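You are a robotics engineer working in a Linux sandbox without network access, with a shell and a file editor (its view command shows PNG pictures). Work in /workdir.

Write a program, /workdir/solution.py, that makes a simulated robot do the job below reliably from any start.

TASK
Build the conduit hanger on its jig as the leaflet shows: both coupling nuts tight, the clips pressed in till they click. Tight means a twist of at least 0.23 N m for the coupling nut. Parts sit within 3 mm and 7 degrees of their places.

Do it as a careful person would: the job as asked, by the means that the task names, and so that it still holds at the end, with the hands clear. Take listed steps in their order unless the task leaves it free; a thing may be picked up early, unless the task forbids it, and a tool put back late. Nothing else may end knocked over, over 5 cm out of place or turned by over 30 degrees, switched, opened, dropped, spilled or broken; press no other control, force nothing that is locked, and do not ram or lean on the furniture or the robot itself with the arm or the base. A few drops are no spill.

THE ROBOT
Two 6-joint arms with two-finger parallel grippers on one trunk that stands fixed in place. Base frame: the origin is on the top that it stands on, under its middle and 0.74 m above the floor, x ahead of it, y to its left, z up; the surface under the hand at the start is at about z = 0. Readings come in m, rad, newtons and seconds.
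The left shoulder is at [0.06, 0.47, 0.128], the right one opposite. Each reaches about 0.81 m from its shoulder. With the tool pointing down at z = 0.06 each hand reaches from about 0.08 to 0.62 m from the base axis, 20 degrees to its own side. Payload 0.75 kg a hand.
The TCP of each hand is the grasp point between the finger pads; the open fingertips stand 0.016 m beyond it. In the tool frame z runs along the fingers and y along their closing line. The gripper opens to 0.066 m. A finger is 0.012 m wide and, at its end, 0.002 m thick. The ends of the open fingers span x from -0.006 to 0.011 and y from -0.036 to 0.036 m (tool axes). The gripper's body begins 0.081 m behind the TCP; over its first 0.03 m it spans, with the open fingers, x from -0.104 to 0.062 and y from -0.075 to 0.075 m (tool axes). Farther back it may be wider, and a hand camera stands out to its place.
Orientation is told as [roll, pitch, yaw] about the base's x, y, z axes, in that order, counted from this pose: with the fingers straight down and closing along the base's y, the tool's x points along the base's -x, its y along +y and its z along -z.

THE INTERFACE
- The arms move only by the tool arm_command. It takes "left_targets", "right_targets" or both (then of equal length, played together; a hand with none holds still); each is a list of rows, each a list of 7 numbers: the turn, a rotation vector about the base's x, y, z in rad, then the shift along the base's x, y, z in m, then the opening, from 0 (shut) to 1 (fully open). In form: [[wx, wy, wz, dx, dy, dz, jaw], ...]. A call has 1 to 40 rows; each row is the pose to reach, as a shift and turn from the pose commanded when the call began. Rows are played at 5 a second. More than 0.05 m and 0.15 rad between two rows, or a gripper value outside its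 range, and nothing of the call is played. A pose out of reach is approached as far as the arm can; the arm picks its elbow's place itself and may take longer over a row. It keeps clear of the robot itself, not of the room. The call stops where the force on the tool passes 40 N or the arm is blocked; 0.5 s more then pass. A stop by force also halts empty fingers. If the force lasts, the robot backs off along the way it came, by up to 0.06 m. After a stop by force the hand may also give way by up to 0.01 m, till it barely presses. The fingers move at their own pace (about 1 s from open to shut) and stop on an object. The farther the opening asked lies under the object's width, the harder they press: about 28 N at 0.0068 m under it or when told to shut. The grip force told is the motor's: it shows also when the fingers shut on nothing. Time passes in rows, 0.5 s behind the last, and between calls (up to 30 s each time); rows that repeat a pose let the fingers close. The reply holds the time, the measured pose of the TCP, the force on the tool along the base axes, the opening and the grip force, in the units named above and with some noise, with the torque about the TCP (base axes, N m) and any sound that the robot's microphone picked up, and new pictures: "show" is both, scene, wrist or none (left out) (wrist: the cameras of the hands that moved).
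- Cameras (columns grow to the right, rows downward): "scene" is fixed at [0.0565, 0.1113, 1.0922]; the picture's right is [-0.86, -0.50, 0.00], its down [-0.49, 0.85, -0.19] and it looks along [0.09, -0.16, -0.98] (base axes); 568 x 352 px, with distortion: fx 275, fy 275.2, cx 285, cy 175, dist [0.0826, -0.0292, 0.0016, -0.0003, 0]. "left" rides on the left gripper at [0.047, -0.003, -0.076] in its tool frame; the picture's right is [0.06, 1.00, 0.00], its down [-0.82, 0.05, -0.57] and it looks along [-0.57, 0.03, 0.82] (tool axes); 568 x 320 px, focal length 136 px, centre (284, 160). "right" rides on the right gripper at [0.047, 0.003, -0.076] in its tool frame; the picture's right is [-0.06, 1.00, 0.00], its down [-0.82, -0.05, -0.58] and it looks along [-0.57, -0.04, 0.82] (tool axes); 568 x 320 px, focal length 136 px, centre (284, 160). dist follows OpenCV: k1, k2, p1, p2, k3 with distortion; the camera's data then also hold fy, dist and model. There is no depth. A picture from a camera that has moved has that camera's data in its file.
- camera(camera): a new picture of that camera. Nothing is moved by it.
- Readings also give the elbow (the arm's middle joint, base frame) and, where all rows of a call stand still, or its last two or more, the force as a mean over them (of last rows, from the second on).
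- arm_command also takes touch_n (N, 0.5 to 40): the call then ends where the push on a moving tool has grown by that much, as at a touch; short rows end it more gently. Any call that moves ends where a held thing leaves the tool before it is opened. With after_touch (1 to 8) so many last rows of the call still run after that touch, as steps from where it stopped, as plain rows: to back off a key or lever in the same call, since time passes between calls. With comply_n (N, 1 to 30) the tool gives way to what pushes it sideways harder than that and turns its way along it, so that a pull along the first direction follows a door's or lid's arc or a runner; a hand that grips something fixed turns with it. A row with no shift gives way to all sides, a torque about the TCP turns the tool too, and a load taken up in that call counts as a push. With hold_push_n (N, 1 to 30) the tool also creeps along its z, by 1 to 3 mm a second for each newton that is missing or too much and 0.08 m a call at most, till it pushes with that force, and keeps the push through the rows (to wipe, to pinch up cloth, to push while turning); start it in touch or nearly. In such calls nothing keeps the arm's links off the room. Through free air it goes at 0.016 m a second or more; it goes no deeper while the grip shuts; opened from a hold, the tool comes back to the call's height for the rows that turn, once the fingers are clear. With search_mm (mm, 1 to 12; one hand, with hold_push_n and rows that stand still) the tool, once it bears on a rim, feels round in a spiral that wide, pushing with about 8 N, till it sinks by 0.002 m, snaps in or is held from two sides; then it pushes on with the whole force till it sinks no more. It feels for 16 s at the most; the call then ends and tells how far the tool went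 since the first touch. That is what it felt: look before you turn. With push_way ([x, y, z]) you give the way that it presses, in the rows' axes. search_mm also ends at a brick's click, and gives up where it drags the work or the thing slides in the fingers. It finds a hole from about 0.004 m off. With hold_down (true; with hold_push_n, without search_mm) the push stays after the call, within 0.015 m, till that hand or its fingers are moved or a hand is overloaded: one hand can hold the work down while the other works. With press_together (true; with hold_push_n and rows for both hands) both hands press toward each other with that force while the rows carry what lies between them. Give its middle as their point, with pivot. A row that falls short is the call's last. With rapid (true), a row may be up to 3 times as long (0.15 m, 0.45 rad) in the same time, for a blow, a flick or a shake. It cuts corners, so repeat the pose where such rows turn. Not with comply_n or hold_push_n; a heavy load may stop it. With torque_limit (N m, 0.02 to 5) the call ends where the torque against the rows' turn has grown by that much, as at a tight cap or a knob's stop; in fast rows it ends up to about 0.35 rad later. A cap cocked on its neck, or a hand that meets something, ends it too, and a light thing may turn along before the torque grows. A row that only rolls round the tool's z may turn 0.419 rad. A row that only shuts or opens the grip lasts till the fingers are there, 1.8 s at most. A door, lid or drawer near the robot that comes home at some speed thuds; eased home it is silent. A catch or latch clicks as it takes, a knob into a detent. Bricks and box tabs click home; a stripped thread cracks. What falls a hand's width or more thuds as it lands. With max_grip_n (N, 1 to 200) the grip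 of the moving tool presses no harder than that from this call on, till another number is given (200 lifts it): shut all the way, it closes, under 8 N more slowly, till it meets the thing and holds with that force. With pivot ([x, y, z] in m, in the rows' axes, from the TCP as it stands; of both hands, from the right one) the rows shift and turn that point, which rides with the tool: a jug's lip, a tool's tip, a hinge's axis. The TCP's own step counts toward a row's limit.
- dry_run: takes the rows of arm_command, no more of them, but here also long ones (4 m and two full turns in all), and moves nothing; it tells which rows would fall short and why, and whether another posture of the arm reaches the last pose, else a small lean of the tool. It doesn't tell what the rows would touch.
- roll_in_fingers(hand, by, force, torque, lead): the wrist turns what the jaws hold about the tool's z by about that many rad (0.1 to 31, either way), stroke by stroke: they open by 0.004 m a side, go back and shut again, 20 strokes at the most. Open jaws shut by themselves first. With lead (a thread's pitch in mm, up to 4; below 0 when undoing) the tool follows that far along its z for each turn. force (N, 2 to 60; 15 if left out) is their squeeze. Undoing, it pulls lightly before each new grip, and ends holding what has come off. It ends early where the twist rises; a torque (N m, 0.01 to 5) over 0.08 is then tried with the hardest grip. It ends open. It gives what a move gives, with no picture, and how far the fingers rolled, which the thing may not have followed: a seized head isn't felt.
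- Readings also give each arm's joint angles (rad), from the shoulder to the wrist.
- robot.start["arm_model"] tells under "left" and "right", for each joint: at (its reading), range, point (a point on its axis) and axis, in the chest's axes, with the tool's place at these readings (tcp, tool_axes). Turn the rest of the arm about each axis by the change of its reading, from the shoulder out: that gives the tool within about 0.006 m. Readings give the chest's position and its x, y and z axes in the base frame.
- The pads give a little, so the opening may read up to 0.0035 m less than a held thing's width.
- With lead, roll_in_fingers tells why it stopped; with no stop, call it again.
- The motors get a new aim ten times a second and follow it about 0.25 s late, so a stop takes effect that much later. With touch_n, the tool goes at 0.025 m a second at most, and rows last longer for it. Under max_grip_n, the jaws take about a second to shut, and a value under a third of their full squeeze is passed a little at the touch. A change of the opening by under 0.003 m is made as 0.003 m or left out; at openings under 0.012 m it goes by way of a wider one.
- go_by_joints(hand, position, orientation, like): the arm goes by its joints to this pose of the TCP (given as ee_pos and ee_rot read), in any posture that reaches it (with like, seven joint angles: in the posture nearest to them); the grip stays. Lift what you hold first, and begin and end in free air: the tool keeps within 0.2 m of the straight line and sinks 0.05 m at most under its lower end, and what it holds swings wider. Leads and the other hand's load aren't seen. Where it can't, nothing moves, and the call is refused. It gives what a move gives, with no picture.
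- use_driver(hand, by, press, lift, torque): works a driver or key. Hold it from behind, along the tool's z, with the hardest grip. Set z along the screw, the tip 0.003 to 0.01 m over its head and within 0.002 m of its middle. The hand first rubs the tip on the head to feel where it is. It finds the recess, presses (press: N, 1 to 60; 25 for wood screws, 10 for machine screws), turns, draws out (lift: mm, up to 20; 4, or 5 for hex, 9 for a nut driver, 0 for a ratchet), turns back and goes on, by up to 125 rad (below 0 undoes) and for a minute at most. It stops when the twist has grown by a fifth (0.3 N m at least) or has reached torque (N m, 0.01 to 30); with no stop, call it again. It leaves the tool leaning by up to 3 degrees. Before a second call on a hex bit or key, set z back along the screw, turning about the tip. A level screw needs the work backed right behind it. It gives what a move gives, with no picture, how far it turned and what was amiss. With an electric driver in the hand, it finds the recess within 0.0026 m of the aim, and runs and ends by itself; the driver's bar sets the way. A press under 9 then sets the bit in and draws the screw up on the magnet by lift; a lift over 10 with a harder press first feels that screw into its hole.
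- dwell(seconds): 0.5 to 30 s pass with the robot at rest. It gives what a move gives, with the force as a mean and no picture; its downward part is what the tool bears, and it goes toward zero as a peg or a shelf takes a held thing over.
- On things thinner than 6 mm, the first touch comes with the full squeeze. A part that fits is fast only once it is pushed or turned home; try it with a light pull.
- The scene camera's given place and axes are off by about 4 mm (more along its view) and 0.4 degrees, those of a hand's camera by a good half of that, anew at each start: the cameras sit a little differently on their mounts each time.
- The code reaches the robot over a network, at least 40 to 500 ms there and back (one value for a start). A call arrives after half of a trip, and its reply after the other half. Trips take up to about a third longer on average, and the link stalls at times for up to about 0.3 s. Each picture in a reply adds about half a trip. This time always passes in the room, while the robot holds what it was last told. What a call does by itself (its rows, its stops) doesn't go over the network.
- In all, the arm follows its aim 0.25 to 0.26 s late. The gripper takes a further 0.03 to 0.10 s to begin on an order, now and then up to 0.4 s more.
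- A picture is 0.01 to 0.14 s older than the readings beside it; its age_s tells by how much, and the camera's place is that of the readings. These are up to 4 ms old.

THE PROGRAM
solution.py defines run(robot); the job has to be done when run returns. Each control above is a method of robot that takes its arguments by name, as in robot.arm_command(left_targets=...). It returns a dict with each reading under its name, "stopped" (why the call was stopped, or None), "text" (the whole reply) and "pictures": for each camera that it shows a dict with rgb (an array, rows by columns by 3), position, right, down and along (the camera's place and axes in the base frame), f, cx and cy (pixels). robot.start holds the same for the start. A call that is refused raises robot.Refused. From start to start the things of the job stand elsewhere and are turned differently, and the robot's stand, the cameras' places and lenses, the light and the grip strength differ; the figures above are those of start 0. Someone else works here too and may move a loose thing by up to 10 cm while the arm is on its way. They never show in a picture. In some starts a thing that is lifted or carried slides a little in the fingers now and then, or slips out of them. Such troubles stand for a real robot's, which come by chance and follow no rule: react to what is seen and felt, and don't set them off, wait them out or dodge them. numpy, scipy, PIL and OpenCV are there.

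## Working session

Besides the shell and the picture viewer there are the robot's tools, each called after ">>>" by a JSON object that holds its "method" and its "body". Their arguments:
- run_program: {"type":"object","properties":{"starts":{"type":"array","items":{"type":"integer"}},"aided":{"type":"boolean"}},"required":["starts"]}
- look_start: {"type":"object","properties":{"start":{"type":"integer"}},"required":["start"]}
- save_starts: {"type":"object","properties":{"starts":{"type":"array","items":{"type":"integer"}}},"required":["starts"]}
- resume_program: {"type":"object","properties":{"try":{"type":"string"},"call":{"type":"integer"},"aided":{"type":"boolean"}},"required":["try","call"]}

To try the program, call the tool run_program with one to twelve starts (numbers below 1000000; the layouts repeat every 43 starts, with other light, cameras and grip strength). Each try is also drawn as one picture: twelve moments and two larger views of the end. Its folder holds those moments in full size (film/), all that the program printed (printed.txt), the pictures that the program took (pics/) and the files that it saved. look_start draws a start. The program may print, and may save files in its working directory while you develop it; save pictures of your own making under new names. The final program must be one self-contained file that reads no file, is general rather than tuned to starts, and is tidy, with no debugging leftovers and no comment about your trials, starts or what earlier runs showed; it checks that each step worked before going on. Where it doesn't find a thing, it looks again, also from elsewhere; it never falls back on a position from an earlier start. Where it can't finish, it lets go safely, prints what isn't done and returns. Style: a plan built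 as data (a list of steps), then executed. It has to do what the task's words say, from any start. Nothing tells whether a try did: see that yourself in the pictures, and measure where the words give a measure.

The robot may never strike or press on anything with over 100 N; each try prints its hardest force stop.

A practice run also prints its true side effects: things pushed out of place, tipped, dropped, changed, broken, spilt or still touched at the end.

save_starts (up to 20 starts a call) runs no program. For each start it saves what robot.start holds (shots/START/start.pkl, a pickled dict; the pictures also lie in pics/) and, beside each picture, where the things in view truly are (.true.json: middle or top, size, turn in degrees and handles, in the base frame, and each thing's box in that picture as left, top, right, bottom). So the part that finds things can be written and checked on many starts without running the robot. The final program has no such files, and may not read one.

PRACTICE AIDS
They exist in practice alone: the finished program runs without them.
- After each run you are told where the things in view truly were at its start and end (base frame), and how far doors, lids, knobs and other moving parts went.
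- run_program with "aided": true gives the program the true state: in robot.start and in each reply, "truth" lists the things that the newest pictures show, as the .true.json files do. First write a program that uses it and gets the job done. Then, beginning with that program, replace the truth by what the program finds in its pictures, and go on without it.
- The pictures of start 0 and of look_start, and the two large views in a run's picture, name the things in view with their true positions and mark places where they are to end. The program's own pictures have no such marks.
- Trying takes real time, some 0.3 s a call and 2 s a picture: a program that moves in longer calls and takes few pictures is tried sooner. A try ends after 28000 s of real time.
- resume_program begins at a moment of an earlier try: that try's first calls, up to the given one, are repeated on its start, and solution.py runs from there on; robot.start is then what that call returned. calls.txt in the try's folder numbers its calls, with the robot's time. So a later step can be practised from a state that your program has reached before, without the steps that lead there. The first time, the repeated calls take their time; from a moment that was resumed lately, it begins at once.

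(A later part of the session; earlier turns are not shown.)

```bash
cd /workdir && python summ.py 025 | cut -c1-260 | uniq -f1; awk '/== step 5/,/end call/' runs/025_start65/notes.txt | cut -c1-420 | head -24
```

```text
025_start49 BUILT N 32 ['end call 694 t 1810 cpu 128 MB 196'] aside0
   0:R 1:R 2:L 3:L 4:R 5:L 6:L 7:RRR[35.1 0.38] 8:(s0.07) 8:R 8: 8:RR[35.0 0.40] 9:RLLx4 10:R 11:RRR 12:R 12:R 12: 12:R 12:RRRx7
   8@322 T no coupling nut lies where one was seen.
   8@327 {#332 stopped in row 6 (right hand): the force on the tool changed by as much as was asked; the commanded pose now lies on the row
   8@327 T stopped in row 6 (right hand): the force on the tool changed by as much as was asked; the commanded pose now lies on the row's l
   12@585 T a pose was out of reach.
025_start57 BUILT N 33 ['end call 542 t 1315 cpu 98 MB 199'] aside0
   0:L 1:L 2:L 3:L 4:L 5:L 6:L 7:RL[34.9 0.38] 8:RR[35.0 0.37] 9:RL 10:LL 11:RR 12:RR
025_start58 BUILT N 33 ['end call 607 t 1470 cpu 111 MB 199'] aside0
   0:L 1:L 2:L 3:L 4:RR 5:(s0.01) 5:L 6:L 7:LL[35.0 0.39] 8:RLR[35.0 0.38] 9:RLx4 10:LL 11:R(s0.52) 11:RR 12:RR
   5@180 T no saddle washer lies where one was seen.
   11@502 T no large clip lies where one was seen.
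025_start59 BUILT N 33 ['end call 572 t 1433 cpu 101 MB 196'] aside0
   0:L 1:Lx2 2:L 3:L 4:R 5:L 6:L 7:RLL[35.0 0.38] 8:RR[35.0 0.41] 9:RR 10:RL 11: 11:RLL 12:RR
   11@481 T a pose was out of reach.
025_start60 BUILT N 29 ['end call 713 t 1567 cpu 114 MB 196'] aside0
   0:L 1:L 2:L 3:L 4:L 5:LL 6:L 7:RRL[34.9 0.37] 8:RR[35.0 0.36] 9:RLx4 10:L 10:(s0.01) 10: 10:LL 11:RRx10 11:L 12:RRR
   10@477 T the large clip has moved.
   10@480 T no large clip lies where one was seen.
   11@524 T the large clip would not go in.
025_start61 BUILT N 24 ['end call 625 t 1583 cpu 128 MB 200'] aside1
   0:L 1:Lx2 2:L 3:L 4:L 5:L 6:L 7:LL[34.9 0.33] 8:RLR[35.1 0.35] 9:L 10:R 10:L 11:R 11:R 11: 11:R 11:R 11: 11:RRL 12:RRR
   10@469 {#474 stopped in row 6 (right hand): the force on the tool changed by as much as was asked; the commanded pose now lies on the row
   10@469 T stopped in row 6 (right hand): the force on the tool changed by as much as was asked; the commanded pose now lies on the row's l
   11@502 {#507 stopped in row 5 (right hand): the force on the tool changed by as much as was asked; the commanded pose now lies on the row
   11@502 T stopped in row 5 (right hand): the force on the tool changed by as much as was asked; the commanded pose now lies on the row's l
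   11@509 {#513 stopped in row 5 (right hand): the force on the tool changed by as much as was asked; the commanded pose now lies on the row
   11@509 T stopped in row 5 (right hand): the force on the tool changed by as much as was asked; the commanded pose now lies on the row's l
   11@515 {#519 stopped in row 6 (right hand): the force on the tool changed by as much as was asked; the commanded pose now lies on the row
   11@515 T stopped in row 6 (right hand): the force on the tool changed by as much as was asked; the commanded pose now lies on the row's l
   11@521 {#525 stopped in row 5 (right hand): the force on the tool changed by as much as was asked; the commanded pose now lies on the row
   11@521 T stopped in row 5 (right hand): the force on the tool changed by as much as was asked; the commanded pose now lies on the row's l
025_start62 BUILT N 33 ['end call 611 t 1611 cpu 112 MB 204'] aside1
   0:L 1:L 2:L 3:L 4:L 5:L 6:L 7:RL[35.1 0.40] 8:RR[35.0 0.39] 9:RL 10:R 10:RL 11:R 11:R 11: 11:RLRx2 12:RLR
   10@442 {#447 stopped in row 6 (right hand): the force on the tool changed by as much as was asked; the commanded pose now lies on the row
   10@442 T stopped in row 6 (right hand): the force on the tool changed by as much as was asked; the commanded pose now lies on the row's l
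   11@483 {#488 stopped in row 5 (right hand): the force on the tool changed by as much as was asked; the commanded pose now lies on the row
   11@483 T stopped in row 5 (right hand): the force on the tool changed by as much as was asked; the commanded pose now lies on the row's l
   11@490 {#495 stopped in row 3 (right hand): the force on the tool changed by as much as was asked; the commanded pose now lies on the row
   11@490 T stopped in row 3 (right hand): the force on the tool changed by as much as was asked; the commanded pose now lies on the row's l
025_start63 BUILT N 29 ['end call 673 t 1554 cpu 129 MB 195'] aside0
   0:L 1:L 2:L 3:L 4:Lx4 5:L 6:L 7:RL 7:(s0.04) 7: 7:LL[35.0 0.38] 8:RL[35.0 0.39] 9:LLL 10:RL 11:R 11:R 11: 11:R 11:R 11: 11:RRR 12:RR
jig 0.37 0.16 175; jig 0.36 0.23 238; jig 0.46 0.27 491; jig 0.31 0.24 180; jig 0.00 0.00 0; jig 0.29 0.11 212; jig 0.10 0.12 125; jig 0.54 0.29 228; 
   7@260 T the coupling nut has moved.
   7@279 T no coupling nut lies where one was seen.
   11@556 {#561 stopped in row 5 (right hand): the force on the tool changed by as much as was asked; the commanded pose now lies on the row
   11@556 T stopped in row 5 (right hand): the force on the tool changed by as much as was asked; the commanded pose now lies on the row's l
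   11@563 {#567 stopped in row 5 (right hand): the force on the tool changed by as much as was asked; the commanded pose now lies on the row
   11@563 T stopped in row 5 (right hand): the force on the tool changed by as much as was asked; the commanded pose now lies on the row's l
   11@569 {#573 stopped in row 5 (right hand): the force on the tool changed by as much as was asked; the commanded pose now lies on the row
   11@569 T stopped in row 5 (right hand): the force on the tool changed by as much as was asked; the commanded pose now lies on the row's l
   11@575 {#580 stopped in row 5 (right hand): the force on the tool changed by as much as was asked; the commanded pose now lies on the row
   11@575 T stopped in row 5 (right hand): the force on the tool changed by as much as was asked; the commanded pose now lies on the row's l
025_start64 BUILT N 33 ['end call 699 t 1657 cpu 117 MB 195'] aside0
   0:L 1:Lx2 2:L 3:L 4:L 5:L 6:L 7:RLL[35.0 0.39] 8:RR[35.0 0.39] 9:LLx4 10:RL 11:R 11:RLR 12:RRRx10
   11@502 {#508 stopped in row 4 (right hand): the force on the tool changed by as much as was asked; the commanded pose now lies on the row
   11@502 T stopped in row 4 (right hand): the force on the tool changed by as much as was asked; the commanded pose now lies on the row's l
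025_start65 FAILED N 33 ['end call 205 t 502 cpu 64 MB 202'] aside0
   0:L 1:L 2:L 3:L 4:R 5:L 5: 5: 5: 5: 5: 5: 5: 5: 5: 5: 5:
   5@158 T a pose was out of reach.
   5@170 {#171 stopped in row 11 (left hand): the force on the tool passed its limit at 57 N (the readings are from after the stop); the co
   5@170 T stopped in row 11 (left hand): the force on the tool passed its limit at 57 N (the readings are from after the stop); the comman
   5@173 {#174 stopped in row 4 (left hand): the force on the tool passed its limit at 56 N (the readings are from after the stop); the com
   5@173 T stopped in row 4 (left hand): the force on the tool passed its limit at 56 N (the readings are from after the stop); the command
   5@176 {#177 stopped in row 4 (left hand): the force on the tool passed its limit at 53 N (the readings are from after the stop); the com
   5@176 T stopped in row 4 (left hand): the force on the tool passed its limit at 53 N (the readings are from after the stop); the command
   5@179 {#180 stopped in row 4 (left hand): the force on the tool passed its limit at 46 N (the readings are from after the stop); the com
   5@179 T stopped in row 4 (left hand): the force on the tool passed its limit at 46 N (the readings are from after the stop); the command
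   5@182 {#183 stopped in row 3 (left hand): the force on the tool passed its limit at 43 N (the readings are from after the stop); the com
   5@182 T stopped in row 3 (left hand): the force on the tool passed its limit at 43 N (the readings are from after the stop); the command
   5@185 {#186 stopped in row 3 (left hand): the force on the tool passed its limit at 40 N (the readings are from after the stop); the com
   5@185 T stopped in row 3 (left hand): the force on the tool passed its limit at 40 N (the readings are from after the stop); the command
   5@188 {#189 stopped in row 4 (left hand): the force on the tool passed its limit at 54 N (the readings are from after the stop); the com
   5@188 T stopped in row 4 (left hand): the force on the tool passed its limit at 54 N (the readings are from after the stop); the command
   5@191 {#192 stopped in row 4 (left hand): the force on the tool passed its limit at 47 N (the readings are from after the stop); the com
   5@191 T stopped in row 4 (left hand): the force on the tool passed its limit at 47 N (the readings are from after the stop); the command
   5@194 {#195 stopped in row 3 (left hand): the force on the tool passed its limit at 40 N (the readings are from after the stop); the com
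   5@194 T stopped in row 3 (left hand): the force on the tool passed its limit at 40 N (the readings are from after the stop); the command
   5@197 {#198 stopped in row 4 (left hand): the force on the tool passed its limit at 54 N (the readings are from after the stop); the com
   5@197 T stopped in row 4 (left hand): the force on the tool passed its limit at 54 N (the readings are from after the stop); the command
   5@200 Giving up: the saddle washer at -125 mm did not work out.
   5@200 {#201 stopped in row 4 (left hand): the force on the tool passed its limit at 47 N (the readings are from after the stop); the com
   5@200 could not withdraw: stopped in row 4 (left hand): the force on the tool passed its limit at 47 N (the readings are from after the 
   5@200 Not done: the saddle washer at -125 mm; the saddle washer at +125 mm; the coupling nut at -125 mm; the coupling nut at +125 mm; th
025_start66 BUILT N 33 ['end call 632 t 1626 cpu 112 MB 199'] aside0
   0:L 1:Lx4 2:L 3:L 4:R 5:L 6:L 7:RLL[34.9 0.39] 8:R 8: 8: 8:R 8: 8: 8: 8: 8: 8:RR[34.9 0.39] 9:RLx2 10:R 11:RL 12:RR
   8@346 {#351 stopped in row 6 (right hand): the force on the tool changed by as much as was asked; the commanded pose now lies on the row
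   8@346 T stopped in row 6 (right hand): the force on the tool changed by as much as was asked; the commanded pose now lies on the row's l
   8@353 T a pose was out of reach.
025_start67 BUILT N 33 ['end call 674 t 1733 cpu 118 MB 200'] aside0
   0:L 1:Lx2 2:L 3:L 4:L 5:(s0.28) 5:L 6:L 6:LL 7:LRL[35.1 0.37] 8:RR[35.0 0.42] 9:RL 10:RL 11:R 11:R 11: 11:RLL 12:RRx10 12:R
   5@165 T no saddle washer lies where one was seen.
   6@194 {#201 stopped in row 1 (left hand): the held thing left the tool; the commanded pose is now the measured one}
   6@194 T stopped in row 1 (left hand): the held thing left the tool; the commanded pose is now the measured one.
   11@507 T a pose was out of reach.
   12@567 T the small clip would not go in.
== step 5 saddle washer call 158 t 424 cpu 58
 study saddle washer rest 0 1.31 [49 50 50] [-3.0 0.2 -0.7 0.0 -0.0 -0.0] [156 365 8.2] [0.1 -0.2 0.1]
   truth [147 366   8] 8.0 0 mine [156 365 8.2]
 take left pitch -30 w 40 final 0.56 141 [1.3 0.1 -0.2 -0.0] short [-0.1 -0.6 0.7] push 2 gap 39.2 N 33
  held 0.16 0.16 0.35 #2 157 [-28 -592 -9.7 -9.2 0.3 -4.5] seat 0.61 272 [1.0 -0.0 0.3 0.1]
  held 0.07 0.58 0.59 #1 152 [-27 -679 -13 -7.6 0.5 -6.9] seat 0.49 264 [1.0 -0.2 -0.3 0.2]
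Trouble with the saddle washer at -125 mm: a pose was out of reach.

== step 5 saddle washer call 170 t 456 cpu 61
{#171 stopped in row 11 (left hand): the force on the tool passed its limit at 57 N (the readings are from after the stop); the commanded pose is now the me} Trouble with the saddle washer at -125 mm: stopped in row 11 (left hand): the force on the tool passed its limit at 57 N (the readings are from after the stop); the commanded pose is now the measured one.

== step 5 saddle washer call 173 t 461 cpu 61
{#174 stopped in row 4 (left hand): the force on the tool passed its limit at 56 N (the readings are from after the stop); the commanded pose is now the mea} Trouble with the saddle washer at -125 mm: stopped in row 4 (left hand): the force on the tool passed its limit at 56 N (the readings are from after the stop); the commanded pose is now the measured one.

== step 5 saddle washer call 176 t 464 cpu 61
{#177 stopped in row 4 (left hand): the force on the tool passed its limit at 53 N (the readings are from after the stop); the commanded pose is now the mea} Trouble with the saddle washer at -125 mm: stopped in row 4 (left hand): the force on the tool passed its limit at 53 N (the readings are from after the stop); the commanded pose is now the measured one.

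== step 5 saddle washer call 179 t 468 cpu 62
{#180 stopped in row 4 (left hand): the force on the tool passed its limit at 46 N (the readings are from after the stop); the commanded pose is now the mea} Trouble with the saddle washer at -125 mm: stopped in row 4 (left hand): the force on the tool passed its limit at 46 N (the readings are from after the stop); the commanded pose is now the measured one.

== step 5 saddle washer call 182 t 472 cpu 62
{#183 stopped in row 3 (left hand): the force on the tool passed its limit at 43 N (the readings are from after the stop); the commanded pose is now the mea} Trouble with the saddle washer at -125 mm: stopped in row 3 (left hand): the force on the tool passed its limit at 43 N (the readings are from after the stop); the commanded pose is now the measured one.

== step 5 saddle washer call 185 t 475 cpu 62
```

```bash
cd /workdir && wc -l src/*
```

```text
   142 src/a_geometry.py
   137 src/b_shapes.py
   285 src/c_vision.py
   212 src/d_arm.py
   118 src/e_grips.py
   266 src/f_bench.py
   114 src/g_looking.py
   231 src/h_survey.py
   196 src/i_handling.py
   171 src/j_fitting.py
   179 src/k_job.py
  2051 total
```

```bash
cd /workdir && cat src/d_arm.py src/e_grips.py
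```

```text
# ---------------------------------------------------------------- one arm

FULL_GAP, EMPTY_GAP = 66 * MM, 4 * MM
JOINT_SCATTER = np.array([1.8, 2.2, 3.8, 2.2, 3.8, 2.6]) * 1e-3
ERROR_DOUBT = np.r_[[0.035] * 3, [0.05] * 3, [0.004] * 3, [1.6 * MM] * 3, 0.001, 0.001]
POSTURE_DOUBT = spread_of(0.1, 0.1, 0.4, 0.4)


class Arm:
    """Moves one arm in true coordinates, making up for its joints' friction and for the errors of its readings."""

    def __init__(self, robot, side):
        self.robot, self.side = robot, side
        self.errors = np.zeros(len(ERROR_DOUBT))
        self.extra_lead, self.opening, self.anchored = np.zeros((2, 6)), FULL_GAP, False
        self.held, self.grasp, self.first_grasp, self.shunned, self.clicked = None, np.eye(4), np.eye(4), [], False
        self.take(robot.start)
        self.aim = self.q.copy()
        shot = robot.start['pictures'][side]
        axes = Rotation.from_matrix(np.array([shot['right'], shot['down'], shot['along']]).T).as_matrix()
        self.told_mount = inverse(forward(self.q, side)) @ frame(axes, shot['position'])
        self.warmth = Picture(shot, self.q, self.pose, self.told_mount, self.gap).warmth

    def take(self, reply):
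        """Keep a reply's readings; the tool's pose is read more finely than the joints, so it sharpens them."""
        self.reply, self.gap, flip = reply, reply[self.side + '_finger_gap'], -SIDE[self.side]
        self.clicked |= any(sound in str(reply.get('heard')) for sound in ('snap', 'click'))
        q = np.array(reply[self.side + '_joint angles'])[[0, 1, 3, 4, 5, 6]] * [flip, 1, 1, flip, 1, flip]
        read = frame(Rotation.from_euler('xyz', reply[self.side + '_ee_rot']).as_matrix() @ FINGERS_DOWN,
                     reply[self.side + '_ee_pos'])
        weights = np.array([1, 1, 1, 10, 10, 10.0])
        self.q = q + np.linalg.lstsq(np.vstack([jacobian(q, self.side) * weights[:, None], np.eye(6)]),
                                     np.r_[step_to(read, forward(q, self.side)) * weights, np.zeros(6)], rcond=None)[0]

    def offsets(self, q, errors):
        return errors[:6] + np.r_[0, errors[12:], 0, 0, 0] * (gravity_torques(q, self.side) - [0, 6, 4, 0, 0, 0])

    def tool_at(self, q, errors):
        return forward(q + self.offsets(q, errors), self.side)

    def mount(self, errors):
        return nudged(self.told_mount, errors[6:12])

    def camera_at(self, q, errors):
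        return self.tool_at(q, errors) @ self.mount(errors)

    @property
    def push(self):
        """The upward force on the tool, friction included."""
        return self.reply[self.side + '_wrist_force'][2]

    @property
    def twist(self):
        """The torque against a right-handed roll of the tool."""
        return -self.pose[:3, 2] @ self.reply[self.side + '_wrist_torque']

    @property
    def pose(self):
        return self.tool_at(self.q, self.errors)

    def joints(self, pose):
        q = joints_for(pose, self.side)
        return q - self.offsets(q, self.errors)

    def leads(self, q):
        """How far the aim must lie ahead of each joint to move it down (first row) or up (second row)."""
        g = gravity_torques(q, self.side)
        sag = np.array([0, -3.5 - 2.3 * g[1], -1.5 * g[2], -10 * g[3], -5 * g[4], 0])
        friction = np.array([1.8, 7.5 + 1.35 * abs(g[1]), 6.0, 1.5, 3.0, 1.5])
        return np.array([sag - friction, sag + friction]) * 1e-3 + self.extra_lead

    def call(self, control, **arguments):
        try:
            self.take(getattr(self.robot, control)(**arguments))
        except self.robot.Refused as refusal:
            raise Trouble('the robot refused a move (%s)' % refusal)

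    def anchor(self):
        """Make the commanded pose known, in free air."""
        aim = self.q + self.leads(self.q).mean(0)
        pose = forward(aim, self.side)
        turn = Rotation.from_matrix(pose[:3, :3] @ FINGERS_DOWN).as_euler('xyz')
        self.call('go_by_joints', hand=self.side, position=list(pose[:3, 3]), orientation=list(turn),
                  like=list(self.reply[self.side + '_joint angles']))
        self.aim, self.anchored = aim, True

    def play(self, aims, **options):
        """Command these joint aims, one row each, or more where they lie too far apart."""
        poses = [forward(self.aim, self.side)]
        for before, after in zip([self.aim] + aims, aims):
            step = step_to(forward(after, self.side), poses[-1])
            widest = 0.14 if abs(after - before)[:5].any() else 0.4
            count = int(max(length(step[:3]) / widest, length(step[3:]) / 0.045)) + 1
            poses += [forward(before + (after - before) * (k + 1) / count, self.side) for k in range(count)]
        for first in range(0, len(poses) - 1, 40):
            rows = [[*step_to(pose, poses[first]), self.opening / FULL_GAP] for pose in poses[first + 1:first + 41]]
            last = first + 41 >= len(poses)
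            self.call('arm_command', **{self.side + '_targets': rows}, **(options if last else {}))
            if self.reply['stopped'] or 'out of reach' in self.reply['text']:
                self.aim, self.anchored = self.q.copy(), False
                return False
        self.aim = aims[-1]
        return True

    def follow(self, path, rest=3, learn=True, **options):
        """Run through joint targets with the aim led by what friction and weight need; learn from the miss."""
        aims, before, lead, ways = [], self.q, self.aim - self.q, np.zeros(6, int)
        for q in path:
            moving, leads = abs(q - before) > 0.1 * JOINT_SCATTER, self.leads(q)
            ways = np.where(moving, np.sign(q - before), ways).astype(int)
            lead = np.where(ways > 0, leads[1], np.where(ways < 0, leads[0], np.clip(lead, *np.sort(leads, 0))))
            aims.append(q + lead)
            before = np.where(moving, q, before)
        done = self.play(aims + aims[-1:] * rest, **options)
        if done and learn and rest > 1:
            miss = (path[-1] - self.q) * (ways != 0)
            sure = miss ** 2 / (miss ** 2 + (3 * JOINT_SCATTER) ** 2)
            for row, way in enumerate((-1, 1)):
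                self.extra_lead[row] += miss * np.where(ways == way, 0.25 + 0.55 * sure, 0.15 + 0.55 * sure)
        return done

    def line(self, goal, start=None, pace=20 * MM):
        """Joint targets along the straight way to a pose."""
        start = self.pose if start is None else start
        step = step_to(goal, start)
        count = int(max(length(step[3:]) / pace, length(step[:3]) / 0.1)) + 1
        path = [self.joints(nudged(start, step * (k + 1) / count)) for k in range(count)]
        if np.isnan(path).any():
            raise Trouble('a straight move leaves the reach')
        return path

    def swing(self, start, goal):
        """Joint targets along the straight way in joint space."""
        poses = [forward(start + (goal - start) * t, self.side) for t in np.linspace(0, 1, 9)]
        steps = np.array([step_to(b, a) for a, b in zip(poses, poses[1:])])
        count = int(8 * max(np.linalg.norm(steps[:, :3], axis=1).max() / 0.13,
                            np.linalg.norm(steps[:, 3:], axis=1).max() / 0.038)) + 1
        return [start + (goal - start) * (k + 1) / count for k in range(count)]

    def sink(self, depth):
        """Lower the aim straight down, with the joints' leads as they are."""
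        change = self.joints(shift(z=-depth) @ self.pose) - self.joints(self.pose)
        return self.play([self.aim + change * share for share in (0.5, 1, 1, 1)])

    def roll(self, angle, pace, **options):
        """Turn the last joint alone."""
        count = int(abs(angle) / pace) + 1
        return self.play([self.aim + np.r_[np.zeros(5), angle * min(1, (k + 1) / count)] for k in range(count + 2)], **options)

    def relax(self):
        """Stop pressing on whatever the tool touches."""
        self.play([self.q + self.leads(self.q).mean(0)] * 2)

    def set_jaws(self, opening, **options):
        self.opening = float(np.clip(opening, 0, FULL_GAP))
        self.play([self.aim], **options)

    def picture(self):
        """What the hand's camera shows now; the last reply's picture serves if it has one."""
        shot = self.reply['pictures'].get(self.side)
        if shot is None:
            self.play([self.aim], show='wrist')
            shot = self.reply['pictures'][self.side]
        return Picture(shot, self.q, self.pose, self.mount(self.errors), self.gap, self.warmth)


class Calibration:
    """Finds both arms' reading errors and the jig's place from the jig's poses as the cameras saw them."""

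    def __init__(self, arms, jig):
        self.arms, self.first_jig, self.sightings = list(arms), jig, []
        self.doubt = np.r_[ERROR_DOUBT, ERROR_DOUBT, 0.1, 0.03, 0.03]
        self.values, self.spread, self.jig = np.zeros(len(self.doubt)), np.diag(self.doubt ** 2), jig

    def errors(self, values, arm):
        return values[:-3].reshape(2, -1)[self.arms.index(arm)]

    def jig_at(self, values):
        return nudged(self.first_jig, np.r_[0, 0, values[-3:], 0])

    def in_camera(self, values, arm, q):
        return inverse(arm.camera_at(q, self.errors(values, arm))) @ self.jig_at(values)

    def expected_spread(self, arm, picture, point):
        """How far the jig may seem displaced from here, as a step about the given point."""
        def seen(values):
            return picture.pose @ self.in_camera(values, arm, picture.q) @ inverse(self.jig) @ shift(*point)
        slopes = np.array([step_to(seen(self.values + d), seen(self.values)) / 1e-5
                           for d in np.eye(len(self.values)) * 1e-5]).T
        return slopes @ self.spread @ slopes.T + posture_spread(picture, point)

    def add(self, arm, picture, fit, offset):
        """Take in a fit of something that sits at this offset on the jig."""
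        unsure = np.linalg.inv(fit.information + np.eye(6)) * 2 + posture_spread(picture, fit.pose[:3, 3])
        self.sightings.append((arm, picture.q, picture.pose, fit.pose, offset, np.linalg.cholesky(np.linalg.inv(unsure)).T))

        def misfit(values):
            misses = [weight @ step_to(camera @ self.in_camera(values, who, q) @ place, seen)
                      for who, q, camera, seen, place, weight in self.sightings]
            return np.r_[np.concatenate([m / (1 + m @ m / 60) ** 0.25 for m in misses]), values / self.doubt]
        result = least_squares(misfit, self.values, x_scale=self.doubt, max_nfev=6)
        self.values, self.spread = result.x, np.linalg.inv(result.jac.T @ result.jac)
        self.jig = self.jig_at(self.values)
        for each in self.arms:
            each.errors = self.errors(self.values, each)


def posture_spread(picture, point):
    """The camera's own unsteadiness, as a step about a point that it looks at."""
    return spread_about(POSTURE_DOUBT, np.eye(3), picture.pose[:3, 3], point)


# ---------------------------------------------------------------- the hand and its grips

TIP, PAD_MIDDLE, PAD_HALF = 17.7 * MM, 3.4 * MM, 5.9 * MM
SPARE_GAP, BACK_OFF, NUT_GRIP = 14 * MM, 45 * MM, 16 * MM + TIP
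PITCHES = np.radians([0, 15, -15, 30, -30, 37, -37, 45, -45, 53, -53, -60])


def spread_over(*ranges):
    """A grid of points from (first, last, count) ranges."""
    return np.array(list(itertools.product(*(np.linspace(*r) for r in ranges))))


def finger_points():
    """Points on both shut fingers, which taper toward their tips."""
    points = np.vstack([spread_over((-2.5 - 16 * t, 9.2 + 13 * t, 3), (6 * t, 2 + 22 * t, 2), (17.7 - 63 * t, 0, 1))
                        for t in (0, 0.1, 0.2, 0.35, 0.5, 0.7, 1)]) * MM + [0, 1e-6, 0]
    return np.vstack([points, points * [1, -1, 1]])


FINGERS = finger_points()
PALM = np.vstack([spread_over((-24, 30, 4), (-66, 66, 8), (-50, 0, 1)),
                  spread_over((-45, 64, 6), (-75, 75, 8), (-81, 0, 1)),
                  spread_over((-109, -65, 3), (-45, 45, 6), (-98, 0, 1)),
                  spread_over((-109, 64, 2), (-45, 45, 5), (-120, -150, 2)),
                  spread_over((-45, 45, 2), (-75, 75, 2), (-110, -140, 2)),
                  spread_over((-50, 50, 2), (-45, 45, 3), (-175, -245, 3))]) * MM
FINGER_BALLS = np.array([[1, 4, -24, 15], [1, -4, -24, 15], [2, 20, -90, 17], [2, -20, -90, 17]]) * MM
PALM_BALLS = np.array([[35, 0, -90, 14], [-76, 0, -122, 22], [3, 70, -83, 1], [3, -70, -83, 1], [-4, 0, -161, 37],
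                       [-16, 0, -108, 36]]) * MM


def placed(tools, points):
    """Tool-frame points for a stack of tool poses."""
    return points @ tools[:, :3, :3].transpose(0, 2, 1) + tools[:, None, :3, 3]


def opened(points, gaps):
    """Points on the shut fingers, moved apart for each gap."""
    return points + np.sign(points) * [0, 0.5, 0] * np.reshape(gaps, (-1, 1, 1))


def turns_about_z(count):
    return [rot_z(2 * np.pi * k / count) for k in range(count)]


class Kind:
    """A sort of part: how it can rest on a level top, which turns leave it the same, and how it can be gripped.

    A pinch is (index of the rest, turn of the closing line in degrees, then in mm: width, height of the fingertips,
    offset from the part's middle, and last a cost). Each gives a grip at every pitch of the hand. Skewed pinches
    hold the part less surely; they only serve to fetch it out of a tight corner.
    """

    def __init__(self, name, rests, turns, pinches, fetching=(), either_way_up=False, steepest=46, threaded=False,
                 floor=0.0):
        self.name, self.solid, self.threaded, self.floor = name, SOLIDS[name], threaded, floor
        self.rests = [self.resting(turn) for turn in rests]
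        flips = [np.eye(3), rot_x(np.pi)] if either_way_up else [np.eye(3)]
        middle = shift(*self.solid.centre)
        self.twins = np.array([middle @ frame(turn @ flip) @ inverse(middle)
                               for turn in turns_about_z(turns) for flip in flips])
        skewed = [(rest, turn, self.extent(rest, turn), low, 0, 3.0) for rest, low in fetching for turn in range(15, 180, 15)]
        grips = [(inverse(self.rests[pinch[0]]) @ frame(rot_z(pinch[1] * DEG)) @ self.grip(pinch[3] * MM, pinch[4] * MM, pitch, yaw),
                  pinch[2] * MM, pinch[5], pinch[0] if pinch in skewed else -1)
                 for pinch in pinches + skewed if pinch[2] < 59 for pitch in PITCHES for yaw in (0, np.pi)]
        if threaded:
            grips.append((tool_pose(UP * NUT_GRIP, np.pi / 2), 17 * MM, 0.0, -1))
        self.grips, self.widths, self.costs, self.only_rest = (np.array(column) for column in zip(*grips))
        self.finishing = (-self.grips[:, 2, 2] > np.cos(steepest * DEG)) & (self.only_rest < 0)
        if threaded:
            self.finishing[:-1] = False
        self.reach = np.linalg.norm(self.solid.corners[:, :2], axis=1).max()
        self.long = self.reach > 0.1
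        self.skin = self.solid.points[self.solid.rank < 150 / len(self.solid.points)]

    def resting(self, turn):
        place = -turn @ self.solid.centre
        return frame(turn, [place[0], place[1], -(self.solid.corners @ turn.T)[:, 2].min()])

    def rest_of(self, pose):
        """The index of the rest that a pose is nearest to."""
        return np.argmax([(rest[2, :3] @ (pose @ self.twins)[:, 2, :3].T).max() for rest in self.rests])

    def extent(self, rest, turn):
        return 2 * abs(carry(frame(rot_z(-turn * DEG)) @ self.rests[rest], self.solid.corners)[:, 1]).max() / MM

    @staticmethod
    def grip(low, offset, pitch, yaw):
        """The tool's pose with the lower corner of its fingertips at this height, closing along y."""
        turn = tool_pose([0, 0, 0], yaw, pitch)
        corner = PAD_MIDDLE - PAD_HALF * np.clip(pitch / (30 * DEG), -1, 1)
        lowest = carry(turn, [[PAD_MIDDLE + way * PAD_HALF, 0, TIP] for way in (1, -1)])[:, 2].min()
        return shift(offset - carry(turn, [corner, 0, TIP])[0], 0, low - lowest) @ turn


def clip_kind(name, radius):
    middle = radius + 10.7
    offset = middle - SOLIDS[name].centre[2] / MM
    return Kind(name, [np.eye(3), rot_y(np.pi / 2) @ rot_z(np.pi / 2), rot_y(np.pi / 2), rot_x(np.pi), rot_x(55 * DEG)], 2,
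                [(0, 0, 22, 9.7, 0, 0.0), (0, 90, 2 * radius, middle - 7, 0, 0.3), (1, 0, 2 * radius, 4, offset, 0.0),
                 (1, 0, 2 * radius, 11, offset, 0.5), (2, 0, 22, 8, -6, 0.3), (3, 90, 2 * radius, 3, 0, 0.3)],
                [(1, 6)])


KINDS = {kind.name: kind for kind in (
    Kind('bolt', [np.eye(3), rot_y(94.8 * DEG)], 6, [(0, 0, 10, 15, 0, 0.0), (0, 30, 10, 15, 0, 0.0),
                                                     (0, 0, 10, 30, 0, 1.0), (1, 0, 10, 1.5, 6, 0.3)]),
    Kind('square washer', [np.eye(3)], 4, [(0, 0, 41, 1.5, 0, 0.0)], either_way_up=True, floor=14 * MM),
    Kind('strut', [np.eye(3)], 2, [(0, 0, 41, 7, 0, 0.0), (0, 0, 41, 7, 18, 2.0)]),
    Kind('saddle washer', [np.eye(3), rot_y(np.pi / 2), rot_x(np.pi), rot_x(np.pi / 2)], 2,
         [(0, 0, 52, 5, 0, 0.0), (0, 90, 40, 11.8, 0, 0.3), (1, 0, 52, 18, 0, 0.3), (2, 0, 52, 2, 0, 0.3),
          (3, 90, 40, 36, 0, 0.5)], [(0, 5)]),
    Kind('coupling nut', [np.eye(3), rot_y(np.pi / 2)], 6, [(0, 90, 17, 14, 0, 0.0), (1, 0, 19.6, 2, 0, 0.0)], [(1, 2)],
         either_way_up=True, threaded=True),
    clip_kind('small clip', 15.5), clip_kind('large clip', 19))}
STOCK = {name: 1 if name == 'strut' else 2 for name in KINDS}
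```

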